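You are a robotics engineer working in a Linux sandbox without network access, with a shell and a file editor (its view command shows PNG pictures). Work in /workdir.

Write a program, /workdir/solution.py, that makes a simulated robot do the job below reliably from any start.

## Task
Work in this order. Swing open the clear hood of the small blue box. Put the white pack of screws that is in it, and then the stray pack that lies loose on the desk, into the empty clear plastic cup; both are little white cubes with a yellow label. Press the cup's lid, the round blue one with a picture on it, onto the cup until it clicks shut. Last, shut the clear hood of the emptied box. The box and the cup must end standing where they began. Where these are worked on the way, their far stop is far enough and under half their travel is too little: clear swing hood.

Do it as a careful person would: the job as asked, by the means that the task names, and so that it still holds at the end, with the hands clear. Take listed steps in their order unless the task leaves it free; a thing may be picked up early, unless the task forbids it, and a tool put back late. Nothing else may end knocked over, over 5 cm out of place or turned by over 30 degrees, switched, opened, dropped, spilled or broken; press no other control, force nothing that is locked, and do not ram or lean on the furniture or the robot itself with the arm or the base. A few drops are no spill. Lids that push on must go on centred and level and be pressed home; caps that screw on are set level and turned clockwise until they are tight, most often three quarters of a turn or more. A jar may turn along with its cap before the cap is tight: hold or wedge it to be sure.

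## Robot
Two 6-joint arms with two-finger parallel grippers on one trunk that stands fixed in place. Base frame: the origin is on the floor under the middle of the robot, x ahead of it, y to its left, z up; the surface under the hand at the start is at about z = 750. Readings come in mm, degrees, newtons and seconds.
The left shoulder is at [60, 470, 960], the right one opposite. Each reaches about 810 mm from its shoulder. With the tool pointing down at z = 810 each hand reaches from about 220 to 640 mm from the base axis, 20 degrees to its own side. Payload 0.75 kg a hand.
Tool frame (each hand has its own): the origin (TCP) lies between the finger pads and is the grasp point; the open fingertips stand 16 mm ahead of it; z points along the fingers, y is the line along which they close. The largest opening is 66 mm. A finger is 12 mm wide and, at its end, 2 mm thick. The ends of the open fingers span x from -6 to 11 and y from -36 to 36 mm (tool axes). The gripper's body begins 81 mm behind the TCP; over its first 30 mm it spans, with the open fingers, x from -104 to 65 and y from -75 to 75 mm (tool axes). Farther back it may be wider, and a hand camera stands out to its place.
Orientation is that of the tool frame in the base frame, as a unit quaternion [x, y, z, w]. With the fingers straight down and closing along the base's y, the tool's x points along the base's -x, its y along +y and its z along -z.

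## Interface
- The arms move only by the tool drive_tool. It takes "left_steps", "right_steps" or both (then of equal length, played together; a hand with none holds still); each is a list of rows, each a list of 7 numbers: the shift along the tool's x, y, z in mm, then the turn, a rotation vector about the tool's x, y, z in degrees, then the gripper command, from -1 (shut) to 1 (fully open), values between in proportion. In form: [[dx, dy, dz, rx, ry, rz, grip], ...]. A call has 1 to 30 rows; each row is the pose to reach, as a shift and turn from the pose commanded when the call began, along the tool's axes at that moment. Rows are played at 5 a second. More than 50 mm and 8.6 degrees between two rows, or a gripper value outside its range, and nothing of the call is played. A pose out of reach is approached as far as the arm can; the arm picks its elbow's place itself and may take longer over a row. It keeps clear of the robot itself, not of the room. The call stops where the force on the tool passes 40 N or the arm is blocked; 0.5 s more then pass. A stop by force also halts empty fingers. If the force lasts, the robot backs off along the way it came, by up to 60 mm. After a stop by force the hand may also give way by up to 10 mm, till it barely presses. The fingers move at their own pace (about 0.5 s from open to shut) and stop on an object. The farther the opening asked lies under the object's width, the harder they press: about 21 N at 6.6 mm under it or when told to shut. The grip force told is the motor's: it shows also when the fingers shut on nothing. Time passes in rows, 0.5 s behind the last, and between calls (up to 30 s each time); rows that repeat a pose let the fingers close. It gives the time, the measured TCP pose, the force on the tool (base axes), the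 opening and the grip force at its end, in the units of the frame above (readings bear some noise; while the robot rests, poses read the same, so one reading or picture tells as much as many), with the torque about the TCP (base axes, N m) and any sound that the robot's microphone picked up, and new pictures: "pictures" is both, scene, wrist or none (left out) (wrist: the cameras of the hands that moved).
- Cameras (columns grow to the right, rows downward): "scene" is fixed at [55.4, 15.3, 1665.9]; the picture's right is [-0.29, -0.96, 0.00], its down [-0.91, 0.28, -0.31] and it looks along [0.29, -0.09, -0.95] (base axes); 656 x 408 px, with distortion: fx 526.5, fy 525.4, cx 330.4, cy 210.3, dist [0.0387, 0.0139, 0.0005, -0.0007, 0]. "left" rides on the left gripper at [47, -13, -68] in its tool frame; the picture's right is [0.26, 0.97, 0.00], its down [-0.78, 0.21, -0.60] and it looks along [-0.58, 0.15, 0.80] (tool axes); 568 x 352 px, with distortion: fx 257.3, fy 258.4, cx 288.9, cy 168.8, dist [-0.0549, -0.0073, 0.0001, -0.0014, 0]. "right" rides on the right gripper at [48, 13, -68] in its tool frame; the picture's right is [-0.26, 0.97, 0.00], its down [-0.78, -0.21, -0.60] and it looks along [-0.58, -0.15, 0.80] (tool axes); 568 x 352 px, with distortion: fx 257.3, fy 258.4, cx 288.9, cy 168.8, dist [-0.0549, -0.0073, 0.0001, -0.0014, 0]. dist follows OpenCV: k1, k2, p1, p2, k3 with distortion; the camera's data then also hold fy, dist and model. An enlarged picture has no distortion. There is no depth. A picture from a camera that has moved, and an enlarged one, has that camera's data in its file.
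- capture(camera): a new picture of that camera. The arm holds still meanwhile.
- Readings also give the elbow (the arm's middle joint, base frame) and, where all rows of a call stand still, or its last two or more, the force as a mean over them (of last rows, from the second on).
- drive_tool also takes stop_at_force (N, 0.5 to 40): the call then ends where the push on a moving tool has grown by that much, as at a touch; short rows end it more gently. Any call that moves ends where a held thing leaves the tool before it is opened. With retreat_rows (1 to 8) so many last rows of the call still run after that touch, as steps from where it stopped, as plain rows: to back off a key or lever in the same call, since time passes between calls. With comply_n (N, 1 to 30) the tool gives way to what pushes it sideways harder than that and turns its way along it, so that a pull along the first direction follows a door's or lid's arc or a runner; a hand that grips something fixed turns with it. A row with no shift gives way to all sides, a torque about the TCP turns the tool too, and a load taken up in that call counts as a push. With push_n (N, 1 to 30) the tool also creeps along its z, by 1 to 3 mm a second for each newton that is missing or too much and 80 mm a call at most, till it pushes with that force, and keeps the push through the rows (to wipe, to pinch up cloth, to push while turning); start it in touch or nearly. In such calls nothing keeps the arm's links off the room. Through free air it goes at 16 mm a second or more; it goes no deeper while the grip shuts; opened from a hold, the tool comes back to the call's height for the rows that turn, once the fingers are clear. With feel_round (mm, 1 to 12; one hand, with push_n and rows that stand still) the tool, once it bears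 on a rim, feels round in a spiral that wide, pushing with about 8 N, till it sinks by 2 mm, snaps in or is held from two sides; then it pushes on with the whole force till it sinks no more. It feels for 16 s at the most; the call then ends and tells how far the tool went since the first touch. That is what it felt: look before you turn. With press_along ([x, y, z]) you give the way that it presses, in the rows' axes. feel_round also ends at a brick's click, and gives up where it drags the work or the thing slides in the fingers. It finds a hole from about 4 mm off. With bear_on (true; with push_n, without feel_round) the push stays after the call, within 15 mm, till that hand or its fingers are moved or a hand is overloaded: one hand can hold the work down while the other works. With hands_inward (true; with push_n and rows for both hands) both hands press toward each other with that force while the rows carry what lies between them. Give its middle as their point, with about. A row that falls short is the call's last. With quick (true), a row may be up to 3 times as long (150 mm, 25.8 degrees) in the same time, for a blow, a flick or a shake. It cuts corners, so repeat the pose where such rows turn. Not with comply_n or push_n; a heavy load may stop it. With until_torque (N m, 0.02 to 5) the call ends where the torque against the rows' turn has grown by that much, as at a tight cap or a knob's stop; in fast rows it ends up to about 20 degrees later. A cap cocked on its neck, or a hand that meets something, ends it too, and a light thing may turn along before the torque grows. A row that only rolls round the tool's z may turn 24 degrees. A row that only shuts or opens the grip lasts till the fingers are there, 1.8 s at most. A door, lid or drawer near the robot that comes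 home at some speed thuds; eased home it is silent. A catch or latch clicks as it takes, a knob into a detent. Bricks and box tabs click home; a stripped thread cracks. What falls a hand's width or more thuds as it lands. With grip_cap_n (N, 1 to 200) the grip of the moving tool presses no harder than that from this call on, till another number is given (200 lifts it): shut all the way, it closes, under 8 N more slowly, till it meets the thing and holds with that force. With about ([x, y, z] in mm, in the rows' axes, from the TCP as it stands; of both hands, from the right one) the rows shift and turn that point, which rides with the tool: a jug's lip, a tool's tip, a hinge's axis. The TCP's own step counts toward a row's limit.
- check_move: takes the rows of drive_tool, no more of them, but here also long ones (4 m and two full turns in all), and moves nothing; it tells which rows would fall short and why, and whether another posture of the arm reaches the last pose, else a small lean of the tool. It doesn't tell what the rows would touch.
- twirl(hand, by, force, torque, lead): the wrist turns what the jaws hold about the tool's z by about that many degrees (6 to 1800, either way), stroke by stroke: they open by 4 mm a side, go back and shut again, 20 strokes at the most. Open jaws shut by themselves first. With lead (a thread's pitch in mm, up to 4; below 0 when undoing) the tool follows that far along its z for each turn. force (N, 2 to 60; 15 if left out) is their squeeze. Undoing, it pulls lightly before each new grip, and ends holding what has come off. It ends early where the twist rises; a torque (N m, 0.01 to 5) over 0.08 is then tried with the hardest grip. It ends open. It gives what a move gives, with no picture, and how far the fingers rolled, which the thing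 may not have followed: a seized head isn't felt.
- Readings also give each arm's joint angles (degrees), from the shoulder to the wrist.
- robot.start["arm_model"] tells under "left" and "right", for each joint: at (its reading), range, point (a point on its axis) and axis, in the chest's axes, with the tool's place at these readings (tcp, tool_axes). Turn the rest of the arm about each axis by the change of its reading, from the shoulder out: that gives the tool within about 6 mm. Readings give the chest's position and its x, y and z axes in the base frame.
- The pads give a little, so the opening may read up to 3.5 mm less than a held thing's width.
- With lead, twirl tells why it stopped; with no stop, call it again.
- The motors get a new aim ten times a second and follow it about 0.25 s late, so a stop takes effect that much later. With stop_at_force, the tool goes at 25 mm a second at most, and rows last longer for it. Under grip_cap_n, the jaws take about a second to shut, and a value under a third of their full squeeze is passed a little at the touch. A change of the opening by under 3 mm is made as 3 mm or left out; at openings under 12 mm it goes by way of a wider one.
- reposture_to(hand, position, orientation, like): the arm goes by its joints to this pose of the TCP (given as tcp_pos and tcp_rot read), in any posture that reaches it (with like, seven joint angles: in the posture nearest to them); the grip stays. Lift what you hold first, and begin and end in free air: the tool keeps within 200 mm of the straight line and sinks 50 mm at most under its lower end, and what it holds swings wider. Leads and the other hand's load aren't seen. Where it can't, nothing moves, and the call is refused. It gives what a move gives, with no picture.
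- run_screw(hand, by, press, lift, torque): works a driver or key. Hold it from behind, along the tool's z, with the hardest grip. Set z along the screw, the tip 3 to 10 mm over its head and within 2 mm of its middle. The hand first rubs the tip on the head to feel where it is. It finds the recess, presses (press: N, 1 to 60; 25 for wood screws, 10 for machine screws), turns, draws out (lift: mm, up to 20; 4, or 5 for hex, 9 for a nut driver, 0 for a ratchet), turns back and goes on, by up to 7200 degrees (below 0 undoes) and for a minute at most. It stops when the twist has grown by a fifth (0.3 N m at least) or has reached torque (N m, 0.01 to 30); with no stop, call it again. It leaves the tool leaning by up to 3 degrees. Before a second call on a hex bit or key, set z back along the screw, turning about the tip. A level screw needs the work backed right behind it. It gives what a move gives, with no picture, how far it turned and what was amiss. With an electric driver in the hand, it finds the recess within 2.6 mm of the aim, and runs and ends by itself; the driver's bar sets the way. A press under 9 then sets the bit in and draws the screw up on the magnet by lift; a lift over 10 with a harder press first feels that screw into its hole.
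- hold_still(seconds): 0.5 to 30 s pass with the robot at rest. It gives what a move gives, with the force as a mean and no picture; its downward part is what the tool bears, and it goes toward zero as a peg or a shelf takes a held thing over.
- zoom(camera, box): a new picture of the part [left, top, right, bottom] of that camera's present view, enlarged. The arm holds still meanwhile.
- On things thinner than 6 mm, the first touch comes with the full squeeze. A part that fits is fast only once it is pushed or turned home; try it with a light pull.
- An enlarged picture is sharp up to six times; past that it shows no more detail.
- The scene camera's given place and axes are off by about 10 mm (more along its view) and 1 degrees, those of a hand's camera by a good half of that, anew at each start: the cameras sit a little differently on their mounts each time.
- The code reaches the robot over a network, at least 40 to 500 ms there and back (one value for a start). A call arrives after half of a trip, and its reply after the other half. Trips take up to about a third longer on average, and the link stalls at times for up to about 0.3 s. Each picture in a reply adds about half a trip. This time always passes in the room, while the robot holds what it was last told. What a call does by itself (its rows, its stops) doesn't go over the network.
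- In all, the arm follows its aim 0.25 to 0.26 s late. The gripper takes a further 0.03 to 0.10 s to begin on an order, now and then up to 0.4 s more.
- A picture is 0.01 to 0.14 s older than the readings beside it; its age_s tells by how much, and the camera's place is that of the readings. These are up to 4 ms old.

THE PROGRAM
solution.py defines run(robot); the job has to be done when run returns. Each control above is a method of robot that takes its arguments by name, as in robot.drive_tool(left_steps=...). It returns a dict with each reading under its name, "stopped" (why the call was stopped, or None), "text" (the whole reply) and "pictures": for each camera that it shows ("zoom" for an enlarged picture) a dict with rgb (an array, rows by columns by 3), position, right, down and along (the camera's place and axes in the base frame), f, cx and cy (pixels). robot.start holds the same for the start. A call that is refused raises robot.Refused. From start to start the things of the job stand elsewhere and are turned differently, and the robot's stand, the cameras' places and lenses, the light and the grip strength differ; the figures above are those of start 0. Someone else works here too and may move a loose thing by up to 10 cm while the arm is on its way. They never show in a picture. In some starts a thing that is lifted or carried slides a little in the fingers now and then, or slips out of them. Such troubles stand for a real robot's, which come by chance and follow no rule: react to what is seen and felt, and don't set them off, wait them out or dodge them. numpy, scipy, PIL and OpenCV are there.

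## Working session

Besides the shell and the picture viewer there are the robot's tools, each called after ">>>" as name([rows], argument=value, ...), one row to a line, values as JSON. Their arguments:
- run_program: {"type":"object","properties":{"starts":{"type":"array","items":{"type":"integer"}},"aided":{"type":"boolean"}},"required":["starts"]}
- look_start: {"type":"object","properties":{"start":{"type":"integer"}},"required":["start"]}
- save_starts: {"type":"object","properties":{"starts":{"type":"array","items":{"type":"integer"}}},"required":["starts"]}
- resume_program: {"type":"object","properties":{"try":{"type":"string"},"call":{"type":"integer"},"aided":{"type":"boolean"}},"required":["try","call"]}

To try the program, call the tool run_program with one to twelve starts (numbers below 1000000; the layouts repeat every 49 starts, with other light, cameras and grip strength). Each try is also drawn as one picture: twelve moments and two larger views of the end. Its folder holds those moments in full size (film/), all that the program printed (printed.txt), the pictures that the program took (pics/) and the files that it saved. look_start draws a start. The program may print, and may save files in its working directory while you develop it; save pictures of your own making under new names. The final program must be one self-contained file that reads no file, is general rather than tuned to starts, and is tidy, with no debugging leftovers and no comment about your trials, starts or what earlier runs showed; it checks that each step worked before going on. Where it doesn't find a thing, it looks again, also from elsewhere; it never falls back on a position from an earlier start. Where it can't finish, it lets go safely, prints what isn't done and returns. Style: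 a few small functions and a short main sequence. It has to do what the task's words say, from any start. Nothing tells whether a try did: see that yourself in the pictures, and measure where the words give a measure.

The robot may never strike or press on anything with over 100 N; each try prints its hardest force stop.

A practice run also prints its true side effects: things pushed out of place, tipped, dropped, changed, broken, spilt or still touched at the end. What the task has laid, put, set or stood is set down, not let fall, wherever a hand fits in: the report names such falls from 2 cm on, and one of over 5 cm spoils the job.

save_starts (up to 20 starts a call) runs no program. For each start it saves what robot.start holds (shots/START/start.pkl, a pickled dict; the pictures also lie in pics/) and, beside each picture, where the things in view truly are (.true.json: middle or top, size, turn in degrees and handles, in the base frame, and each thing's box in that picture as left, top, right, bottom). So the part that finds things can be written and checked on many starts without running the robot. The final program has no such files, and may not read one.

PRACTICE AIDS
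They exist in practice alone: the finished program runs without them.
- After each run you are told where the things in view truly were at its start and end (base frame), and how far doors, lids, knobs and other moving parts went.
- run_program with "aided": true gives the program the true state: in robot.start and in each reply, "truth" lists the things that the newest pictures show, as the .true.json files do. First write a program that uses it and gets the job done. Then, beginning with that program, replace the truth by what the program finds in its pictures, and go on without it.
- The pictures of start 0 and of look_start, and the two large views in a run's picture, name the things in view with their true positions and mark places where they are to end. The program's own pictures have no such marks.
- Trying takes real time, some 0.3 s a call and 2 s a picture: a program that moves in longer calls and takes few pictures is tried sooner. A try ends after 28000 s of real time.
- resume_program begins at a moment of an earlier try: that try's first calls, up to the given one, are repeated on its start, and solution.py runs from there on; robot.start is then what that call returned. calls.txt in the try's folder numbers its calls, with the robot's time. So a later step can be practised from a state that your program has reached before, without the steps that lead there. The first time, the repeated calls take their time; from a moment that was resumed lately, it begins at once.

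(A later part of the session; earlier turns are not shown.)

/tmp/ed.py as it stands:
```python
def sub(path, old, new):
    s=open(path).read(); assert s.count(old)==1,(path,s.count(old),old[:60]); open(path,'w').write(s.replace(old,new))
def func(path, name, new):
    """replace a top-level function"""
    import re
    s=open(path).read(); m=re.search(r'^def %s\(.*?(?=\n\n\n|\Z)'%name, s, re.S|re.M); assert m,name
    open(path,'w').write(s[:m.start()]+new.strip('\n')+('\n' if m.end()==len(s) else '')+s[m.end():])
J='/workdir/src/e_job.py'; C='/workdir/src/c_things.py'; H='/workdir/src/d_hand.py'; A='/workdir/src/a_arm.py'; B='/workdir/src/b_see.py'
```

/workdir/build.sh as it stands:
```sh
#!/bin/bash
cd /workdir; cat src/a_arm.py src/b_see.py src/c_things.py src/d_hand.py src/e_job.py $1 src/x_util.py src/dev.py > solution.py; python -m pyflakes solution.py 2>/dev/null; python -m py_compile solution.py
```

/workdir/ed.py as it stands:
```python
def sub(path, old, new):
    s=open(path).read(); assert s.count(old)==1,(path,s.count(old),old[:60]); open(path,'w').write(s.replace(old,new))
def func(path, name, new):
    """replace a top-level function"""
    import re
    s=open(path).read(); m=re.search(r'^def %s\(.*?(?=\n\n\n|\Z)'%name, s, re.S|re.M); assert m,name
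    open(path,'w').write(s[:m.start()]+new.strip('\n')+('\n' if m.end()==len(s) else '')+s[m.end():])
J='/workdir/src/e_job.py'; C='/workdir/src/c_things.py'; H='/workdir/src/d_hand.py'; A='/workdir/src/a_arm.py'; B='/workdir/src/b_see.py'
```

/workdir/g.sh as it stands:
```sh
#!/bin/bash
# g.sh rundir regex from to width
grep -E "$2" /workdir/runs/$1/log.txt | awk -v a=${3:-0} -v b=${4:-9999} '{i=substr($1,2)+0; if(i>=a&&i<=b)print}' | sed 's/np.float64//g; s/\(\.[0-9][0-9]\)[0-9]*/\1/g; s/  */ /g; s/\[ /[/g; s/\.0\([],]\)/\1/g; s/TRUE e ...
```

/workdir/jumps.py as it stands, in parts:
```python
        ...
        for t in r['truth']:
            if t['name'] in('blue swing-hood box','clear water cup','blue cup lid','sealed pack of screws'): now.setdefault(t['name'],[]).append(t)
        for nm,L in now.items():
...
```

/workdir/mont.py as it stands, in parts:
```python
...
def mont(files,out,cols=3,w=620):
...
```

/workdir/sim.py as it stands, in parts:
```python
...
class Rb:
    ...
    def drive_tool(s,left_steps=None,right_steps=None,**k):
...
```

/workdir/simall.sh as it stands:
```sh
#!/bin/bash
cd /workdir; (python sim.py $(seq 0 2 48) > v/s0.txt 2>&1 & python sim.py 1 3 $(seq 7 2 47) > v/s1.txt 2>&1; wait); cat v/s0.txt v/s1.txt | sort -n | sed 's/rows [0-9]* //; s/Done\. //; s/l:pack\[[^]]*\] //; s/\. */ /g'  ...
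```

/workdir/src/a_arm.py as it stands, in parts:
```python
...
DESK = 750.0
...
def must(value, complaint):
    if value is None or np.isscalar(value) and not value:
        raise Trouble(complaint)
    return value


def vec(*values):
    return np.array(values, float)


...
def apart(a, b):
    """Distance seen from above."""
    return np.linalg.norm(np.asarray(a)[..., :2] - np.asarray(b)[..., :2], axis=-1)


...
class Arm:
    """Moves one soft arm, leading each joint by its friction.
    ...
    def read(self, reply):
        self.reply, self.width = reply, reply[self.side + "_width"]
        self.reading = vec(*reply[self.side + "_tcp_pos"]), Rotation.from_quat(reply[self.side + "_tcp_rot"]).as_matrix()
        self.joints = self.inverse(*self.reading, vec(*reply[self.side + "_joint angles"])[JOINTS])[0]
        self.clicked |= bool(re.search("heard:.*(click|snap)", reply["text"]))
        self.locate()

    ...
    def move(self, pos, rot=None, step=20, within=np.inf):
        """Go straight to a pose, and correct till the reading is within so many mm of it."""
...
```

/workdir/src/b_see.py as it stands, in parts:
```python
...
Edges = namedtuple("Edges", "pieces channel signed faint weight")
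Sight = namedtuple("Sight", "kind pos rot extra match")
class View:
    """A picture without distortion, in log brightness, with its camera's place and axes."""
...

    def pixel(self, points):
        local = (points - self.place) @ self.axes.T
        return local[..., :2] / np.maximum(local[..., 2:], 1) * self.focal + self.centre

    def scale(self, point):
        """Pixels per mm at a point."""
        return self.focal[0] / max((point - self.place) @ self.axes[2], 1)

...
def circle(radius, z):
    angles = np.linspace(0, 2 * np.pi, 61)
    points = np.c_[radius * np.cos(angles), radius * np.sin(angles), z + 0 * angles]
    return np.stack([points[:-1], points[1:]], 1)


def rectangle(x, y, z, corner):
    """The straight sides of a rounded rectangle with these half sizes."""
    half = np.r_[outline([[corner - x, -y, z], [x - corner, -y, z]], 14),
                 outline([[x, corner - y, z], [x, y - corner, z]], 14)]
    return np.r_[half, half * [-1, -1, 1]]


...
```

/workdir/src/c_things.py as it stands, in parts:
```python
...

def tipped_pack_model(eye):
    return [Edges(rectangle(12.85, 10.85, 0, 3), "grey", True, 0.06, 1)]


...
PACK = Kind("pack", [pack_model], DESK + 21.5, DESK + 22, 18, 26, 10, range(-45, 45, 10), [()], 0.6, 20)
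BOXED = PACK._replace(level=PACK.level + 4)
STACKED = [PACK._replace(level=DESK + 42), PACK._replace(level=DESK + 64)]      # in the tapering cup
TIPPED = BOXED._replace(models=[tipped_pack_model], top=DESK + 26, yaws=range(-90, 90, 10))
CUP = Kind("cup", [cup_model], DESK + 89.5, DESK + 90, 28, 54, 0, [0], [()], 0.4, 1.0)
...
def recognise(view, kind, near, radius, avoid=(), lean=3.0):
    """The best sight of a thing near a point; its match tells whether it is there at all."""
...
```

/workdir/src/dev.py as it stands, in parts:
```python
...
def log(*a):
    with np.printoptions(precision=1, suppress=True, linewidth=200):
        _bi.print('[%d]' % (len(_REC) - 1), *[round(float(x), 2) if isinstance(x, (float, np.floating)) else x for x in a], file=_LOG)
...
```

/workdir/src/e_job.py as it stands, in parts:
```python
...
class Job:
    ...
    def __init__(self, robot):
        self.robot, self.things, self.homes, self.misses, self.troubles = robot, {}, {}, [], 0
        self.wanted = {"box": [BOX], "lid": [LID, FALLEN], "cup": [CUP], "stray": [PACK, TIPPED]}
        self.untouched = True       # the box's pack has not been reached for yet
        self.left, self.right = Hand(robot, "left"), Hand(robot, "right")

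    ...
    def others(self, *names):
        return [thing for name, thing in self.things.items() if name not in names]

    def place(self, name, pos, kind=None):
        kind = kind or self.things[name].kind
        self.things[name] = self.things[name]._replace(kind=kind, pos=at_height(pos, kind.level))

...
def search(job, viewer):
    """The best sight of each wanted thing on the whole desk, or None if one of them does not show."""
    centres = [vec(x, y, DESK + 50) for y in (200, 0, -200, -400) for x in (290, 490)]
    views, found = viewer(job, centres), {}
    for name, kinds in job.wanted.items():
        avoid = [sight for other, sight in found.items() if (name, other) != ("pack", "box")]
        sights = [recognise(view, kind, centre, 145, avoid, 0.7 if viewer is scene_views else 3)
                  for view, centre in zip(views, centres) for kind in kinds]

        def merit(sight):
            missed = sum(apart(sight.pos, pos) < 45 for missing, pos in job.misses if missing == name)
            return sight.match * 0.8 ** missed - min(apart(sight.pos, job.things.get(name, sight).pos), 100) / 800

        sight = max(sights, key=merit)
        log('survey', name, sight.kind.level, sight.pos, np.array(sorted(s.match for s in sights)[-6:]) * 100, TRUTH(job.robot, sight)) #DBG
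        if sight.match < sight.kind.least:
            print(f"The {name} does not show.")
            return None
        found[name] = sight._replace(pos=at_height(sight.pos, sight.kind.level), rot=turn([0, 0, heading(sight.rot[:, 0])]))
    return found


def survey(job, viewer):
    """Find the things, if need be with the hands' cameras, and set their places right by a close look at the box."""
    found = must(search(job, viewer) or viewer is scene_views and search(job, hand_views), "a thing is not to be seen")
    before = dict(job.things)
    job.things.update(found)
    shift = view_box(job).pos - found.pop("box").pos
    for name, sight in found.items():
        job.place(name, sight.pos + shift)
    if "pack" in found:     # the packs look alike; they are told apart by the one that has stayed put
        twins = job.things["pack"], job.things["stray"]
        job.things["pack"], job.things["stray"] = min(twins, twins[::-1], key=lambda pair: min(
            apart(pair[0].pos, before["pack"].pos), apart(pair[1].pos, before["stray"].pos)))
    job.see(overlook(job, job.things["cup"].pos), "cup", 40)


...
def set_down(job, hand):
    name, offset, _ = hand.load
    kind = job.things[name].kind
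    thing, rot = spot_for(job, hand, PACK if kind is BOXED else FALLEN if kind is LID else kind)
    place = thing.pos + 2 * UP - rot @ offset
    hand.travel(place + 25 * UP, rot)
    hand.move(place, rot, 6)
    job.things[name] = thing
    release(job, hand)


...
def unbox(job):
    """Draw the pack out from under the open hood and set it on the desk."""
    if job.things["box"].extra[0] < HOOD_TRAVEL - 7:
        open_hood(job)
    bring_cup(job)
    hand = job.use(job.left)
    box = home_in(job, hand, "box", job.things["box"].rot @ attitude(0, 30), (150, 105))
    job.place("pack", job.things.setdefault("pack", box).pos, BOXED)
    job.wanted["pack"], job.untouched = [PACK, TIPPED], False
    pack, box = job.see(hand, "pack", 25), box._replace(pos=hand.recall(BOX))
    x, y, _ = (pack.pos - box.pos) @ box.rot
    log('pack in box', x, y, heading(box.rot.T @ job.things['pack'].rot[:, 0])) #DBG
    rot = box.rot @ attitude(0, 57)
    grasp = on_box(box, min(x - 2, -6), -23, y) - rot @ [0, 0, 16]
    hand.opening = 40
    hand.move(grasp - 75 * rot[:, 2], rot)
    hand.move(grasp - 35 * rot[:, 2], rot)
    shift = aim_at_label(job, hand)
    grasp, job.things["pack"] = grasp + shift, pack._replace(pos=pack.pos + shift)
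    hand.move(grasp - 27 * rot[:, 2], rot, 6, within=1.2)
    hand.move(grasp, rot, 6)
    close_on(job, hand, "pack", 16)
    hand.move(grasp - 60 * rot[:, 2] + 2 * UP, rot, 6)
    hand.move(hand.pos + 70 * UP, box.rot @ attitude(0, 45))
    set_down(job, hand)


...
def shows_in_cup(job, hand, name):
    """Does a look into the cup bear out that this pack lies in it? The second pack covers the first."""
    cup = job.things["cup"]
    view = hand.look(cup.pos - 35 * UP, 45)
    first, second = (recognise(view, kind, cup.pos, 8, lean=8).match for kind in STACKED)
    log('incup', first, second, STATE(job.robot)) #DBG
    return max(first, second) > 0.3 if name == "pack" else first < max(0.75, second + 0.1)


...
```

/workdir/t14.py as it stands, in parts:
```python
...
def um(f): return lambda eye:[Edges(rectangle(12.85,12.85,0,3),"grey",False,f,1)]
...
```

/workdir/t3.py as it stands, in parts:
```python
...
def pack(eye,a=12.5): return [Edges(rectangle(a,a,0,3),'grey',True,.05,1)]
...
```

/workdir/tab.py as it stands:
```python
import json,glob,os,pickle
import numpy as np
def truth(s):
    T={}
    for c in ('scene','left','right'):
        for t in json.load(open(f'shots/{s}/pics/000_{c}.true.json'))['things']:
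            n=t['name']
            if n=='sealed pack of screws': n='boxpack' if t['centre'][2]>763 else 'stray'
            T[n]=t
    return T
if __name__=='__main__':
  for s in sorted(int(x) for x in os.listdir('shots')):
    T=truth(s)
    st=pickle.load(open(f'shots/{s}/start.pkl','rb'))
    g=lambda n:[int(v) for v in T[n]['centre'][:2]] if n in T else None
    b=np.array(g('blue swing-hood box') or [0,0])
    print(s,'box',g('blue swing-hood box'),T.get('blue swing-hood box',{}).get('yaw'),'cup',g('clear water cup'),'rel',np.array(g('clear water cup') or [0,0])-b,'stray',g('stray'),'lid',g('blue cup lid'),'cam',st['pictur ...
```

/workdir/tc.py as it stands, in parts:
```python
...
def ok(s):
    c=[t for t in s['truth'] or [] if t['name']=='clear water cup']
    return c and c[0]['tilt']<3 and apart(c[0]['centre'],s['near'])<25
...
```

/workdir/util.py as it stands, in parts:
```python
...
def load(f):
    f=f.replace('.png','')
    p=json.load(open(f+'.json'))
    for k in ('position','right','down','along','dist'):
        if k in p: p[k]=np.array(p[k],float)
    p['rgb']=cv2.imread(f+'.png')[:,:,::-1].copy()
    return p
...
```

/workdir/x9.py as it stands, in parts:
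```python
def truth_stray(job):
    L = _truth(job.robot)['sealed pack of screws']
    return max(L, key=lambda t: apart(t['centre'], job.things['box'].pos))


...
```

View /workdir/v/a.png

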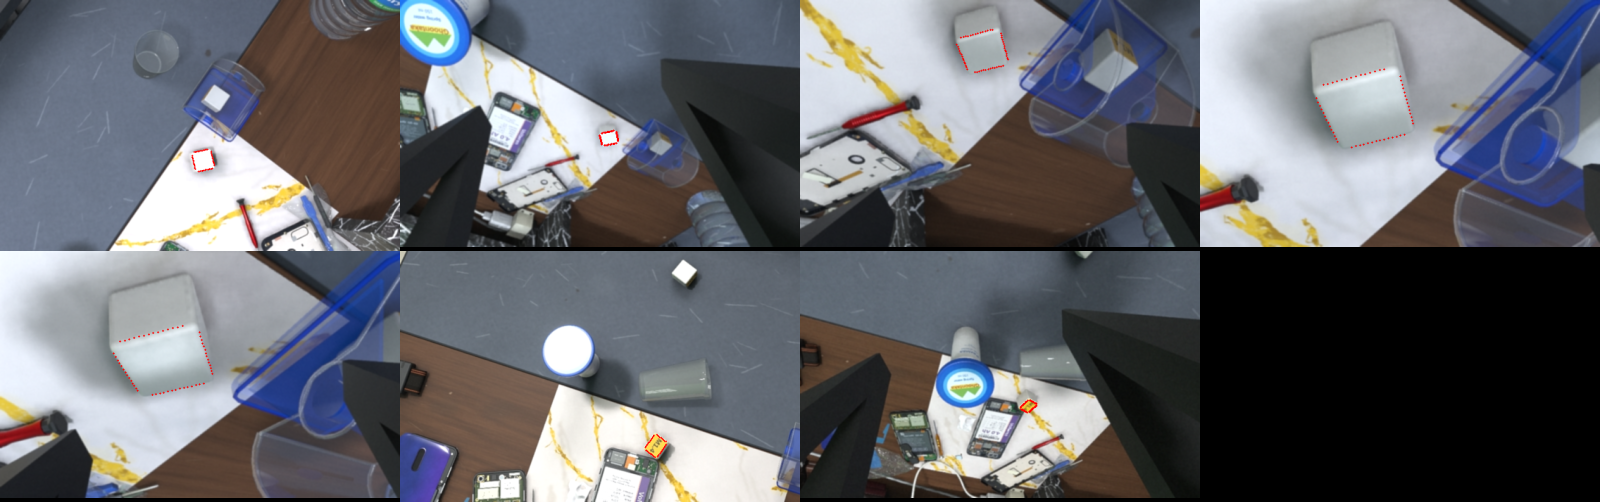

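```bash
cd /workdir; cat > t15.py <<'E'
from t14 import *
import sys
from tab import truth
centres = [vec(x, y, DESK + 50) for y in (200, 0, -200, -400) for x in (290, 490)]
def tum(f): return lambda eye:[Edges(rectangle(12.85,10.85,0,3),"grey",False,f,1)]
KS={'sig':PACK,'tip':TIPPED,'u03':PACK._replace(models=[um(.03)]),'u02':PACK._replace(models=[um(.02)]),'tu03':TIPPED._replace(models=[tum(.03)]),'lab':TIPPED._replace(models=[lab])}
for run in sys.argv[1:]:
    R=rec(run); Z=[r for n,k,r in R if n=='zoom' and k['camera']=='scene'][:8]
    P=[t['centre'] for r in Z for t in r['truth'] if 'pack' in t['name']]
    out=[]
    for nm,K in KS.items():
        avoid=[]; S=[recognise(View(r['pictures']['zoom']),K,c,145,[Sight(PACK._replace(radius=45),vec(*p),np.eye(3),(),1) for p in P],0.7) for r,c in zip(Z,centres)]
        s=max(S,key=lambda s:s.match); out.append('%s %.2f (%d,%d)'%(nm,s.match,*s.pos[:2]))
    print(run,*out,flush=True)
E
(python t15.py 031_start1 031_start14 031_start15 031_start22 032_start3 032_start31 032_start33 034_start1007 > v/f0.txt &  python t15.py 033_start17 033_start21 033_start30 033_start32 033_start35 033_start41 033_start48 034_start2001 > v/f1.txt; wait); cat v/f0.txt v/f1.txt
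cat > t16.py <<'E'
from t14 import *
S=pickle.load(open('/tmp/pack.pkl','rb')); rows=[]
for s in S[::2]:
    v=View(s['pic']); T=[t['centre'] for t in s['truth'] if 'pack' in t['name']]
    if not T: continue
    t=min(T,key=lambda t:apart(t,s['near']))
    if t[2]>763: continue
    a=recognise(v,PACK,s['near'],40); b=recognise(v,PACK._replace(models=[um(.03)]),s['near'],40)
    rows.append((s['run'],s['i'],a.match,b.match,apart(a.pos,b.pos),apart(t,s['near'])))
for r in rows:
    if r[4]>1.2 or r[2]<.6 or r[5]>15: print(*r[:2],np.array(r[2:]))
A=np.array([r[2:] for r in rows if r[2]>.6]); print(len(A),np.percentile(A,[0,50,100],axis=0))
E
python t16.py
```

```text
031_start1 sig 0.56 (594,-321) tip 0.69 (601,-345) u03 0.78 (506,-490) u02 0.79 (506,-490) tu03 0.82 (592,-320) lab 0.51 (477,-303)
031_start14 sig 0.49 (191,57) tip 0.50 (190,56) u03 0.71 (579,-240) u02 0.72 (579,-240) tu03 0.65 (579,-240) lab 0.39 (497,-346)
031_start15 sig 0.62 (595,-289) tip 0.71 (602,-314) u03 0.77 (508,-460) u02 0.78 (508,-460) tu03 0.83 (592,-288) lab 0.53 (485,-278)
031_start22 sig 0.43 (571,-465) tip 0.50 (609,-127) u03 0.74 (588,-154) u02 0.74 (588,-154) tu03 0.80 (574,-439) lab 0.48 (546,-239)
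032_start3 sig 0.53 (272,-159) tip 0.51 (272,-156) u03 0.84 (618,-350) u02 0.85 (618,-350) tu03 0.85 (617,-351) lab 0.51 (593,-183)
032_start31 sig 0.62 (623,-238) tip 0.75 (579,-488) u03 0.80 (536,-410) u02 0.80 (536,-410) tu03 0.85 (579,-488) lab 0.49 (480,-226)
032_start33 sig 0.58 (601,-480) tip 0.73 (598,-478) u03 0.85 (552,-402) u02 0.85 (552,-402) tu03 0.85 (554,-400) lab 0.37 (590,-7)
034_start1007 sig 0.43 (484,-287) tip 0.46 (552,-167) u03 0.73 (531,-195) u02 0.74 (531,-195) tu03 0.65 (530,-195) lab 0.44 (450,-293)
033_start17 sig 0.44 (170,-214) tip 0.53 (402,-460) u03 0.80 (594,-358) u02 0.80 (594,-358) tu03 0.77 (592,-356) lab 0.49 (553,-169)
033_start21 sig 0.48 (198,114) tip 0.49 (606,-177) u03 0.82 (572,-483) u02 0.82 (572,-483) tu03 0.81 (572,-484) lab 0.35 (528,263)
033_start30 sig 0.46 (196,-210) tip 0.50 (586,-185) u03 0.79 (553,-508) u02 0.80 (553,-508) tu03 0.85 (551,-504) lab 0.45 (518,-361)
033_start32 sig 0.59 (607,-250) tip 0.76 (561,-499) u03 0.83 (515,-420) u02 0.84 (515,-420) tu03 0.84 (561,-499) lab 0.38 (558,-23)
033_start35 sig 0.59 (603,-334) tip 0.68 (613,-357) u03 0.79 (515,-507) u02 0.79 (515,-507) tu03 0.84 (515,-507) lab 0.39 (548,-106)
033_start41 sig 0.40 (198,-106) tip 0.40 (241,-470) u03 0.53 (233,22) u02 0.54 (233,22) tu03 0.56 (237,21) lab 0.37 (586,125)
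033_start48 sig 0.64 (520,-477) tip 0.80 (515,-476) u03 0.78 (475,-398) u02 0.79 (475,-398) tu03 0.88 (515,-476) lab 0.50 (444,-199)
034_start2001 sig 0.40 (607,-127) tip 0.41 (604,-127) u03 0.68 (582,-133) u02 0.68 (582,-133) tu03 0.59 (576,-89) lab 0.44 (501,-228)
030_start14 143 [ 0.17  0.34 24.26 81.89]
032_start31 151 [ 0.86  0.98  0.08 23.26]
032_start36 155 [ 0.19  0.25 29.89 37.35]
032_start44 286 [  0.38   0.46  36.4  324.32]
033_start21 107 [ 0.29  0.33  0.33 78.64]
033_start32 106 [ 0.81  0.97  0.01 16.48]
033_start32 139 [ 0.83  0.98  0.01 16.04]
033_start32 143 [ 0.8   0.98  0.01 17.77]
033_start44 129 [ 0.17  0.19 67.82 96.62]
74 [[ 0.69  0.77  0.    1.58]
 [ 0.83  0.97  0.01  7.81]
 [ 0.88  0.99  0.12 23.26]]
```

```bash
cd /workdir; python -c "
import pickle,numpy as np
np.set_printoptions(precision=2,suppress=True,linewidth=200)
R=pickle.load(open('/tmp/rows.pkl','rb'))
print(np.array([r[5][4:6] for r in R if r[0]==1]).T)
print(np.array([r[5][4:6] for r in R if r[0]==2 and r[1]=='in']).T)
print(np.sort([r[5][4:6].max() for r in R if r[0]==0])[-20:])
"
```

```text
[[0.81 0.84 0.82 0.82 0.89 0.88 0.88 0.87 0.7  0.91 0.96 0.82 0.96 0.42 0.86 0.81 0.8  0.83 0.76 0.77 0.79 0.87 0.88 0.83 0.87]
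 [0.3  0.36 0.57 0.3  0.62 0.34 0.54 0.62 0.3  0.61 0.76 0.29 0.94 0.95 0.55 0.3  0.59 0.31 0.34 0.53 0.3  0.57 0.6  0.53 0.58]]
[[0.74 0.61 0.74 0.46 0.5  0.78 0.59 0.36 0.51 0.33 0.7  0.41 0.58 0.7  0.73 0.4  0.5  0.35 0.4  0.74]
 [0.98 0.85 0.93 0.95 0.89 0.96 0.78 0.96 0.89 0.96 0.93 0.96 0.84 0.87 0.93 0.94 0.86 0.95 0.86 0.97]]
[0.45 0.46 0.46 0.48 0.5  0.51 0.51 0.51 0.52 0.52 0.53 0.53 0.53 0.54 0.54 0.54 0.54 0.55 0.55 0.57]
```

```bash
cd /workdir; python - <<'E'
exec(open('ed.py').read())
sub(B,'''    def pixel(self, points):''','''    def changes(self, earlier, kept):
        """The same picture, blank wherever an earlier one shows the same, except round the kept things."""
        change = cv2.GaussianBlur(np.abs(self.light - earlier.light).max(2), (0, 0), 3) > 0.1
        shown = cv2.dilate(change.astype(np.uint8), np.ones((int(30 * self.scale(kept[0].pos)),) * 2))
        for thing in kept:
            cv2.circle(shown, np.int32(self.pixel(thing.pos)), int(60 * self.scale(thing.pos)), 1, -1)
        view = copy(self)
        view.channels = {name: np.where(shown, channel, np.float32("nan")) for name, channel in self.channels.items()}
        return view

    def pixel(self, points):''')
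func(C,'tipped_pack_model','''
def pale_pack_model(eye):
    """A pack on any ground; on a white one it may be the darker of the two."""
    return [Edges(rectangle(12.85, 12.85, 0, 3), "grey", False, 0.03, 1)]


def tipped_pack_model(eye):
    return [Edges(rectangle(12.85, 10.85, 0, 3), "grey", False, 0.03, 1)]


def upturned_label_model(eye):
    return [Edges(rectangle(11.7, 9.8, 0, 2)[:, ::-1], "blue", True, 0.05, 1)]
''')
sub(C,'''STACKED = [PACK._replace(level=DESK + 42), PACK._replace(level=DESK + 64)]      # in the tapering cup
TIPPED = BOXED._replace(models=[tipped_pack_model], top=DESK + 26, yaws=range(-90, 90, 10))''',
'''PALE = PACK._replace(models=[pale_pack_model])
STACKED = [PALE._replace(level=DESK + 42), PALE._replace(level=DESK + 64)]      # in the tapering cup
TIPPED = BOXED._replace(models=[tipped_pack_model, upturned_label_model], top=DESK + 26, yaws=range(-90, 90, 10))''')
sub(J,'''"stray": [PACK, TIPPED]}
''','''"stray": [PACK]}
        self.first_views = None     # the scene as it was when the things were first found
''')
sub(J,'''        avoid = [sight for other, sight in found.items() if (name, other) != ("pack", "box")]
        sights = [recognise(view, kind, centre, 145, avoid, 0.7 if viewer is scene_views else 3)
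                  for view, centre in zip(views, centres) for kind in kinds]
''','''        avoid, shown = [sight for other, sight in found.items() if (name, other) != ("pack", "box")], views
        if PALE in kinds and viewer is scene_views:     # much of the clutter has a pack's outline
            shown = [view.changes(first, job.others()) for view, first in zip(views, job.first_views)]
        sights = [recognise(view, kind, centre, 145, avoid, 0.7 if viewer is scene_views else 3)
                  for view, centre in zip(shown, centres) for kind in kinds]
''')
sub(J,'''    views, found = viewer(job, centres), {}
''','''    views, found = viewer(job, centres), {}
    job.first_views = job.first_views or views
''')
sub(J,'''    job.things.update(found)
''','''    job.things.update(found)
    if "stray" in found:
        job.wanted["stray"] = [PALE, TIPPED]
''')
sub(J,'job.wanted["pack"], job.untouched = [PACK, TIPPED], False','job.wanted["pack"], job.untouched = [PALE, TIPPED], False')
sub(J,'''    return max(first, second) > 0.3 if name == "pack" else first < max(0.75, second + 0.1)''','''    return max(first, second) > PALE.least and (name == "pack" or second > first - 0.05)''')
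sub(J,"        self.first_views = None     # the scene as it was when the things were first found\n","        self.first_views = None     # the scene as it was at the start\n")
E
cat > t17.py <<'E'
from t14 import *
import sys
centres = [vec(x, y, DESK + 50) for y in (200, 0, -200, -400) for x in (290, 490)]
ims=[]
for run in sys.argv[1:]:
    R=rec(run); Z=[r for n,k,r in R if n=='zoom' and k['camera']=='scene']
    F=[View(r['pictures']['zoom']) for r in Z[:8]]
    for k in range(8,len(Z)-7,8):
        T={(t['name'],*t['centre']) for r in Z[k:k+8] for t in r['truth'] if 'pack' in t['name']}
        kept=[Sight(PACK,vec(*t['centre']),np.eye(3),(),1) for r in Z[:8] for t in r['truth'] if t['name'] in('sealed pack of screws','clear water cup','blue cup lid','blue swing-hood box')]
        V=[View(r['pictures']['zoom']).changes(f,kept) for r,f in zip(Z[k:k+8],F)]
        S=sorted([recognise(v,K,c,145,[],0.7) for v,c in zip(V,centres) for K in (PALE,TIPPED)],key=lambda s:-s.match)
        o=[]
        for s in S:
            if all(apart(s.pos,p.pos)>15 or s.kind is not p.kind for p in o): o.append(s)
        print(run,k,[t[1:] for t in T],*['%s %.2f (%d,%d)'%('T' if s.kind is TIPPED else 'P',s.match,*s.pos[:2]) for s in o[:7]],flush=True)
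        if len(ims)<4: ims+=[np.clip(np.exp(np.nan_to_num(V[j].channels['grey'],nan=3))-20,0,255).astype(np.uint8)[...,None].repeat(3,2) for j in (3,5)]
mont(ims,'v/a.png',4,400)
E
python t17.py 032_start44 033_start21 033_start44 033_start35 032_start36
```

```text
032_start44 8 [(509.0, 75.0, 765.0), (321.0, -161.0, 761.0)] P 0.97 (316,-143) P 0.96 (506,90) T 0.77 (317,-144) T 0.75 (506,91) T 0.51 (520,-266) P 0.47 (524,-241) P 0.41 (523,-267)
032_start44 16 [(321.0, -161.0, 761.0), (553.0, -123.0, 763.0)] P 0.97 (316,-143) T 0.85 (549,-107) T 0.77 (317,-144) P 0.56 (552,-98) T 0.55 (523,150) T 0.49 (521,-266) P 0.48 (527,82)
032_start44 24 [(321.0, -161.0, 761.0), (553.0, -123.0, 763.0)] P 0.97 (316,-143) T 0.85 (549,-107) T 0.77 (317,-144) P 0.56 (552,-98) T 0.52 (524,150) T 0.49 (520,-266) P 0.48 (527,82)
033_start21 8 [(342.0, 68.0, 761.0), (373.0, -368.0, 761.0)] P 0.97 (379,-351) P 0.96 (348,76) T 0.82 (380,-351) T 0.75 (348,77) T 0.61 (507,1) P 0.57 (507,4) T 0.53 (506,84)
033_start44 8 [(427.0, 70.0, 761.0), (321.0, -161.0, 761.0)] P 0.97 (425,85) P 0.97 (317,-143) T 0.77 (317,-144) T 0.74 (424,84) T 0.51 (521,-266) P 0.47 (524,-241) P 0.41 (523,-267)
033_start35 8 [(329.0, -297.0, 761.0), (330.0, -69.0, 761.0)] P 0.98 (325,-70) P 0.97 (324,-299) T 0.74 (323,-300) T 0.73 (325,-67) P 0.58 (448,1) T 0.53 (446,49) T 0.52 (448,77)
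032_start36 8 [(382.0, -52.0, 761.0), (393.0, -276.0, 761.0)] P 0.98 (394,-269) P 0.96 (383,-47) T 0.76 (393,-268) T 0.74 (383,-46) T 0.53 (167,203) T 0.50 (522,121) T 0.49 (484,-250)
```

View /workdir/v/a.png

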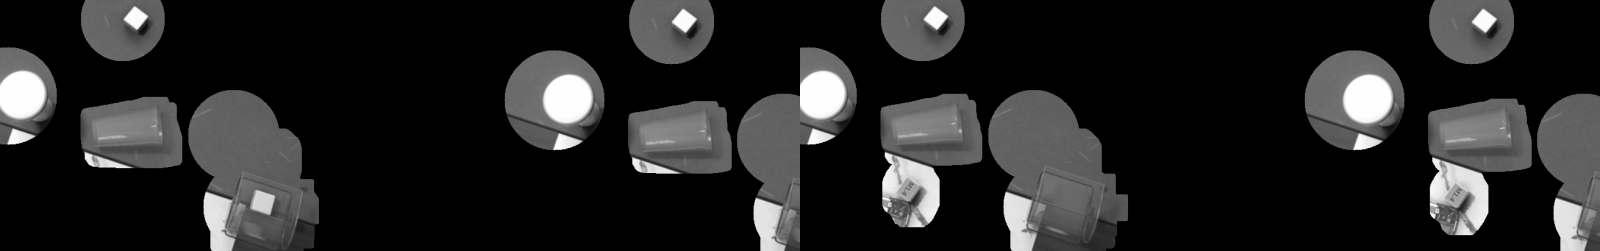

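```bash
cd /workdir; ./g.sh 032_start44 "." 122 133 150;  ./g.sh 032_start44 "." 175 190 200; cat tr.py; python tr.py 032_start44 right "sealed pack of screws" 179 186
```

```text
[122] left sight box [526.2 84.6 757.8] [0.6 0. 0.8] [73.1] 0.57
[122] -> [526. 84.8 758. ] off [-0.1 0.3 0.3 -3.9 -0.7 3.7] e [9. 9.8] 72.0
[123] left move [474.1 100.6 930. ] err [-0.1 0.3 -4.8] [0.6 0.4 -0. ] F [-1.4 0.7 -9. ] w 65.5
[124] left swing [276.6 276.9 1010.1] err [-1.8 0.5 2.2] low 935.4
[125] left swing [260.1 439.9 1040.1] err [-3.2 0.8 2.5] low 1017.24
[126] left move [260.1 439.9 1040.1] err [-0.8 -0.1 0.2] [-1. -0.6 0.6] F [-7. 3.1 -2.1] w 65.5
[127] right swing [304.7 -314.2 1010.1] err [-1.2 -1.9 1.2] low 1010.1
[128] right swing [382.8 -264.4 1010. ] err [0.1 -0.2 -1.2] low 1009.98
[129] right move [382.8 -264.4 1010. ] err [-0.7 0.6 2.1] [0.4 0. -0.1] F [0.7 -0.7 -7.1] w 65.9
[130] right sight cup [529.7 -182. 840.6] [-0.4 0.2 -0. ] [] 0.33
[130] -> [528.8 -182.6 839.5] off [0. -0.5 1.1 0.7 0.1 0. ] e [56.8 -58.6] 
[131] right swing [304.3 -313.6 1010.1] err [-1. 0.6 3.3] low 1010.1
[132] right swing [280.1 -600.1 1040.1] err [2.1 -0.6 -4.3] low 1015.64
[133] right move [280.1 -600.1 1040.1] err [1.5 -0.2 -2.9] [0.9 0.3 -0.1] F [9. -7.3 1.2] w 65.9
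[175] right move [365.5 -3.3 825.7] err [-2.8 -0.6 -3. ] [-0.5 0.4 0.2] F [7.5 10.4 -8.2] w 25.2
[176] right move [362.7 -3.8 930. ] err [-1.8 -1.7 -2.1] [-0.1 0.2 0.2] F [-1.5 -1.8 -9.5] w 25.2
[177] right swing [515.4 -190.9 944.5] err [1.9 1.1 -0.4] low 928.69
[178] right move [515.4 -190.9 944.5] err [2.1 0.7 -5.4] [0.3 0.6 -0.3] F [27.3 15.8 3.9] w 25.2
[179] right sight cup [561.7 -162.6 842.3] [-3.4 1.1 0. ] [] 0.29
[179] TROUBLE the cup is not where it was [('hood', 72, [509, 75, 788]), ('screws', [519, -196, 923], 15), ('cup', [472, -124, 774], 85), ('screws', [321, -161, 761], 0), ('lid', [480, -250, 863], 0)]
[180] right grip 0 8 -> 25.5 7.8
[181] right swing [453.5 -91.2 930. ] err [-0.5 -0.1 -3.2] low 930.0
[182] right move [453.5 -91.2 805.5] err [4. 6.2 15.7] [1.7 -1. -0.6] F [-1.6 -1.6 13.6] w 25.9
[183] right move [453.5 -91.2 780.5] err [13. 9.8 32.5] [3.2 -3.2 0. ] F [4.4 3.1 25. ] w 25.5
[184] right grip 41.5 200 -> 42.2 1.2
[185] right move [466.8 -83.8 846.4] err [-0.7 0.7 -1.9] [0.4 0.6 -0.6] F [-1.7 -1.9 -9.2] w 41.4
[186] right move [466.1 -83.1 930. ] err [-0.2 1.8 -1.9] [0.3 0.3 0.2] F [-2.3 -1.1 -10. ] w 65.5
[187] right swing [269.5 -269.5 1010.1] err [-0.5 -2.2 1.6] low 940.25
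[188] right swing [280.1 -600.1 1040.1] err [-1.3 -1.5 -5. ] low 1013.83
[189] right move [280.1 -600.1 1040.1] err [-0.1 0.8 -3.5] [0.9 0.7 -0. ] F [3.4 -3.6 -2.1] w 65.5
"""python tr.py RUN side name from to : hand pose and true pose of a thing per call"""
import sys,util,numpy as np
run,side,name,a,b=sys.argv[1:6]
R=util.rec(run)
for i in range(int(a),int(b)+1):
    n,k,r=R[i]
    if n!='drive_tool' and len(sys.argv)<7: continue
    print(i,r.get(side+'_tcp_pos'),r.get(side+'_width'),r.get(side+'_contact_force'),[([int(v) for v in t['centre']],t.get('tilt'),t.get('now',t.get('yaw'))) for t in r.get('truth') or [] if name in t['name']], (r['stopped'] or '')[:50])
180 [522.9, -189.3, 940.0] 25.5 [23.7, 14.7, 2.7] [([519, -196, 923], 15, -135.0), ([321, -161, 761], 0, 159.0)] 
181 [459.3, -88.6, 928.7] 25.5 [19.0, 17.4, 1.4] [([460, -93, 910], 0, -135.0), ([321, -161, 761], 0, 159.0)] 
182 [463.8, -81.7, 822.4] 25.9 [-1.6, -1.6, 13.6] [([464, -86, 814], 5, -136.0), ([321, -161, 761], 0, 159.0)] 
183 [472.7, -78.0, 814.3] 25.5 [4.4, 3.1, 25.0] [([475, -81, 812], 17, -136.0), ([321, -161, 761], 0, 159.0)] 
184 [473.0, -80.4, 807.7] 42.2 [7.2, 4.2, 20.0] [([553, -123, 763], 90, -18.0), ([321, -161, 761], 0, 159.0)] 
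185 [472.3, -79.9, 846.1] 41.4 [-1.7, -1.9, -9.2] [([553, -123, 763], 90, -18.0), ([321, -161, 761], 0, 159.0)] 
186 [472.0, -78.7, 930.1] 65.5 [-2.3, -1.1, -10.0] [([553, -123, 763], 90, -18.0), ([321, -161, 761], 0, 159.0)] 
```

```bash
cd /workdir; python - <<'E'
exec(open('ed.py').read())
sub(J,'''    hand.move(place, rot, 6)
    job.things[name] = thing
''','''    hand.move(place, rot, 6)
    must(hand.pos[2] < place[2] + 8, f"something lies under the {name}")
    job.things[name] = thing
''')
E
cat > x10.py <<'E'


import traceback as _tbk
_send = Arm.send
_COUNT = {}
def _send2(self, poses, **o):
    if self.load:
        fr = [f.name for f in _tbk.extract_stack()]
        where = [f for f in fr if f in ('unbox', 'set_down', 'take_pack', 'lower_into_cup', 'lay_lid', 'carry_cup')]
        if where:
            key = (self.load.name, where[-1]); _COUNT[key] = _COUNT.get(key, 0) + 1
            v = int(abs(self.robot.start['left_tcp_pos'][0]) * 10) % 3
            if (key, _COUNT[key]) in PLAN[v]:
                log('INJECT', v, key, _COUNT[key], self.pos)
                z = [0] * 6
                self.robot.drive_tool(**{self.side + '_steps': [z + [min(1, (self.width + 10) / 33 - 1)]] * 3 + [z + [-1]] * 6})
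    return _send(self, poses, **o)
Arm.send = _send2
PLAN = [[(('pack', 'unbox'), 2), (('stray', 'lower_into_cup'), 4), (('lid', 'lay_lid'), 4), (('cup', 'carry_cup'), 2)],
        [(('pack', 'set_down'), 1), (('stray', 'lower_into_cup'), 2), (('lid', 'lay_lid'), 2), (('cup', 'carry_cup'), 3)],
        [(('pack', 'lower_into_cup'), 5), (('stray', 'lower_into_cup'), 1), (('lid', 'lay_lid'), 5), (('cup', 'carry_cup'), 5)]]
E
./build.sh x10.py; ./simall.sh | head -40; python - <<'E'
import pickle
print({s:int(abs(pickle.load(open(f'/workdir/shots/{s}/start.pkl','rb'))['left_tcp_pos'][0])*10)%3 for s in range(49) if s!=5})
E
```

```text
0 cup181r20 cup113r0late cup107l0late | 
1 cup72r0 cup71r0late | 
2 cup60r10 r:stray[-150 -380 ] cup60r10late | jump -18 hi/home_in/travel
3 | elbow 38 shut_cup/lay/lay_lid
6 | elbow 40 put/put_in_cup/take_pack
10 cup34r0 cup34r0back | 
11 cup110r0 cup109r0late | elbow 42 put/put_in_cup/take_pack
15 cup97r0 cup97r0late | 
20 cup51r10 cup51r10late | 
22 cup102r10 cup102r10late | elbow 38 put/put_in_cup/take_pack
24 cup102r30 cup102r30back | 
26 cup143l0 cup143l0late | elbow 39 return_cup/cc/carry_cup
27 cup215r20 cup215r20late | 
29 r:stray[-130 -400 ] | 
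31 cup168l10 cup168l10late | elbow 42 bring_cup/cc/carry_cup
33 cup57l0 cup57l0late | elbow 38 return_cup/cc/carry_cup; stray 4 release/grip/grip
36 cup68r0 r:stray[-170 -340 ] cup68r0late | elbow 37 cc/carry_cup/release
37 r:stray[-150 -280 ] | 
38 cup188l10 cup200r0 r:stray[-130 -240 ] cup200r0late cup187l20late | elbow 41 bring_cup/cc/carry_cup
39 cup74l0 cup74l0late | elbow 42 put/put_in_cup/take_pack
40 cup22r0 cup21r0late | 
41 cup113l0 cup113l0late | lid 7 put/put_in_cup/take_pack
44 cup115r20 cup115r20late | elbow 38 put/put_in_cup/take_pack
46 cup39r0 l:stray[ -50 -200 ] cup38r0late | elbow 41 put_in_cup/move_pack/take_pack; lid 7 sd/set_down/travel; stray 7 sd/set_down/travel
48 cup152r0 cup151r0late | 
{0: 2, 1: 1, 2: 2, 3: 1, 4: 1, 6: 1, 7: 2, 8: 0, 9: 0, 10: 2, 11: 0, 12: 2, 13: 2, 14: 1, 15: 2, 16: 1, 17: 1, 18: 0, 19: 1, 20: 2, 21: 2, 22: 2, 23: 1, 24: 1, 25: 1, 26: 1, 27: 0, 28: 1, 29: 2, 30: 0, 31: 0, 32: 2, 33: 1, 34: 0, 35: 1, 36: 2, 37: 1, 38: 2, 39: 1, 40: 0, 41: 0, 42: 2, 43: 0, 44: 1, 45: 2, 46: 2, 47: 2, 48: 1}
```

>>> run_program(starts=[11,39,10], aided=true)

```text
start 11: the program ran to its end; ended at 807 s after 315 calls; force stops 0; side effects: water cup tipped; water cup was pushed out of place; picture: runs/035_start11/film.png
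truly, at the start (base frame, mm): clear swing hood middle [468.0, 75.0, 803.0], turned to -0.0 degrees (shut 0.0, open 72.0); sealed pack of screws middle [467.0, 75.0, 765.0], turned -90.0 degrees; clear water cup middle [303.0, 45.0, 795.0], turned 68.0 degrees; sealed pack of screws middle [318.0, -281.0, 761.0], turned -119.0 degrees; blue cup lid middle [430.0, -250.0, 863.0], turned -90.0 degrees; blue bottle cap middle [538.0, 279.0, 1061.0], turned -50.0 degrees; white talc bottle middle [430.0, -250.0, 803.0], turned -90.0 degrees; large water bottle middle [538.0, 279.0, 907.0], turned -50.0 degrees; blue swing-hood box middle [479.0, 75.0, 772.0], turned -90.0 degrees; loudspeaker module middle [534.0, -168.0, 755.0], turned -87.0 degrees; white phone battery middle [583.0, -146.0, 755.0], turned -87.0 degrees; opened grey phone middle [597.0, -145.0, 753.0], turned -87.0 degrees; used tissue wad middle [596.0, -201.0, 753.0]; red precision screwdriver middle [609.0, -46.0, 754.0], turned -131.0 degrees; black main board middle [647.0, -142.0, 755.0], turned -87.0 degrees; steel wristwatch middle [732.0, 63.0, 899.0], turned -62.0 degrees
truly, at the end (base frame, mm): clear swing hood middle [468.0, 75.0, 803.0], turned to -0.0 degrees (shut 0.0, open 72.0); sealed pack of screws middle [467.0, 75.0, 765.0], turned -90.0 degrees; clear water cup middle [337.0, -102.0, 774.0], turned -11.0 degrees; sealed pack of screws middle [318.0, -281.0, 761.0], turned -119.0 degrees; blue bottle cap middle [538.0, 279.0, 1061.0], turned -50.0 degrees; large water bottle middle [538.0, 279.0, 907.0], turned -50.0 degrees; black head mount plate middle [524.0, -494.0, 758.0], turned -86.0 degrees; short side strap middle [522.0, -459.0, 757.0]; black head strap middle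 [568.0, -496.0, 759.0]; light blue taped cable middle [536.0, -653.0, 713.0]; blue cup lid middle [430.0, -250.0, 863.0], turned -90.0 degrees; warmer switch middle [487.0, 714.0, 783.0], slid to -0.0 (shut 0.0, open 16.0)
truly, parts that move: clear swing hood turns from 0 (shut) to 72 (open) degrees: -0 at the start, -0 to -0 on the way, -0 at the end; warmer switch slides from 0 (shut) to 16 (open) mm: -0 at the start, -0 to -0 on the way, -0 at the end; watch bracelet end turns from 0 (shut) to 100 (open) degrees: -0 at the start, -0 to -0 on the way, -0 at the end
Trouble: the cup has slipped from the fingers
The cup does not show.
Trouble: the cup is not where it was
The cup does not show.
Trouble: the cup is not where it was
Trouble: the cup is not where it was
The cup does not show.
Trouble: the cup is not where it was
The cup does not show.
Trouble: a thing is not to be seen
Not done: open the hood, put the box's pack into the cup, put the stray pack into the cup, press the lid onto the cup, bring the cup back, shut the hood, leave the cup where it began

start 39: the program ran to its end; ended at 900 s after 439 calls; force stops 0; side effects: none; picture: runs/035_start39/film.png
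truly, at the start (base frame, mm): clear swing hood middle [468.0, 125.0, 803.0], turned to -0.0 degrees (shut 0.0, open 72.0); sealed pack of screws middle [467.0, 125.0, 765.0], turned -90.0 degrees; clear water cup middle [308.0, 59.0, 795.0], turned 45.0 degrees; sealed pack of screws middle [217.0, -288.0, 761.0], turned 121.0 degrees; blue cup lid middle [430.0, -200.0, 863.0], turned -90.0 degrees; white talc bottle middle [430.0, -200.0, 803.0], turned -90.0 degrees; loudspeaker module middle [534.0, -118.0, 755.0], turned -87.0 degrees; white phone battery middle [583.0, -96.0, 755.0], turned -87.0 degrees; blue swing-hood box middle [479.0, 125.0, 772.0], turned -90.0 degrees; used tissue wad middle [596.0, -151.0, 753.0]; opened grey phone middle [597.0, -95.0, 753.0], turned -87.0 degrees; large water bottle middle [538.0, 329.0, 907.0], turned -50.0 degrees; red precision screwdriver middle [609.0, 4.0, 754.0], turned -131.0 degrees; green main board middle [616.0, -250.0, 755.0], turned 112.0 degrees; black main board middle [646.0, -92.0, 755.0], turned -87.0 degrees; orange precision screwdriver middle [650.0, -190.0, 754.0], turned 108.0 degrees
truly, at the end (base frame, mm): clear swing hood middle [470.0, 123.0, 803.0], turned to -0.0 degrees (shut 0.0, open 72.0); sealed pack of screws middle [306.0, 64.0, 780.0], turned 68.0 degrees; clear water cup middle [306.0, 63.0, 795.0], turned 44.0 degrees; large water bottle middle [538.0, 329.0, 907.0], turned -50.0 degrees; black head mount plate middle [524.0, -445.0, 758.0], turned -86.0 degrees; short side strap middle [522.0, -409.0, 757.0]; light blue taped cable middle [536.0, -603.0, 713.0]; black head strap middle [568.0, -447.0, 759.0]; blue cup lid middle [306.0, 63.0, 840.0], turned -49.0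 degrees
truly, parts that move: clear swing hood turns from 0 (shut) to 72 (open) degrees: -0 at the start, -0 to 72 on the way, -0 at the end; watch bracelet end turns from 0 (shut) to 100 (open) degrees: -0 at the start, -0 to -0 on the way, -0 at the end
Trouble: the cup has slipped from the fingers
Trouble: the pack has slipped from the fingers
Trouble: the stray is not in the cup
Trouble: the lid has slipped from the fingers
Done.

start 10: the program ran to its end; ended at 1438 s after 591 calls; force stops 0; side effects: none; picture: runs/035_start10/film.png
truly, at the start (base frame, mm): clear swing hood middle [468.0, 25.0, 803.0], turned to -0.0 degrees (shut 0.0, open 72.0); sealed pack of screws middle [467.0, 25.0, 765.0], turned -90.0 degrees; clear water cup middle [307.0, -84.0, 795.0], turned 75.0 degrees; sealed pack of screws middle [284.0, -200.0, 761.0], turned -172.0 degrees; blue cup lid middle [430.0, -300.0, 863.0], turned -90.0 degrees; blue bottle cap middle [538.0, 229.0, 1061.0], turned -50.0 degrees; white talc bottle middle [430.0, -300.0, 803.0], turned -90.0 degrees; large water bottle middle [538.0, 229.0, 907.0], turned -50.0 degrees; blue swing-hood box middle [479.0, 25.0, 772.0], turned -90.0 degrees; loudspeaker module middle [534.0, -218.0, 755.0], turned -87.0 degrees; white phone battery middle [583.0, -196.0, 755.0], turned -87.0 degrees; red precision screwdriver middle [609.0, -96.0, 754.0], turned -131.0 degrees; opened grey phone middle [597.0, -195.0, 753.0], turned -87.0 degrees; used tissue wad middle [596.0, -251.0, 753.0]; steel wristwatch middle [732.0, 13.0, 899.0], turned -62.0 degrees; small black screwdriver middle [654.0, -7.0, 753.0], turned 58.0 degrees
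truly, at the end (base frame, mm): clear swing hood middle [462.0, 23.0, 797.0], turned to 72.0 degrees (shut 0.0, open 72.0); sealed pack of screws middle [296.0, -119.0, 781.0], turned 52.0 degrees; clear water cup middle [295.0, -119.0, 795.0], turned 78.0 degrees; sealed pack of screws middle [295.0, -121.0, 803.0], turned 155.0 degrees; blue bottle cap middle [538.0, 229.0, 1061.0], turned -50.0 degrees; black head mount plate middle [524.0, -544.0, 758.0], turned -86.0 degrees; large water bottle middle [538.0, 229.0, 907.0], turned -50.0 degrees; short side strap middle [522.0, -509.0, 757.0]; white talc bottle cap middle [430.0, -300.0, 855.0], turned -90.0 degrees; black head strap middle [568.0, -546.0, 759.0]; white talc bottle middle [430.0, -300.0, 803.0], turned -90.0 degrees; light blue taped cable middle [536.0, -703.0, 713.0]
truly, parts that move: clear swing hood turns from 0 (shut) to 72 (open) degrees: -0 at the start, -0 to 72 on the way, 72 at the end; watch bracelet end turns from 0 (shut) to 100 (open) degrees: -0 at the start, -0 to -0 on the way, -0 at the end; warmer switch slides from 0 (shut) to 16 (open) mm: -0 at the start, -0 to -0 on the way, -0 at the end
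Trouble: the pack is not where it was
Trouble: the stray is not in the cup
Trouble: the lid has slipped from the fingers
The cup does not show.
Trouble: there is no way for the cup
The cup does not show.
Trouble: there is no way for the cup
Trouble: there is no way for the lid
The cup does not show.
Trouble: there is no way for the lid
Trouble: there is no way for the lid
Not done: press the lid onto the cup, bring the cup back, shut the hood, leave the cup where it began
```

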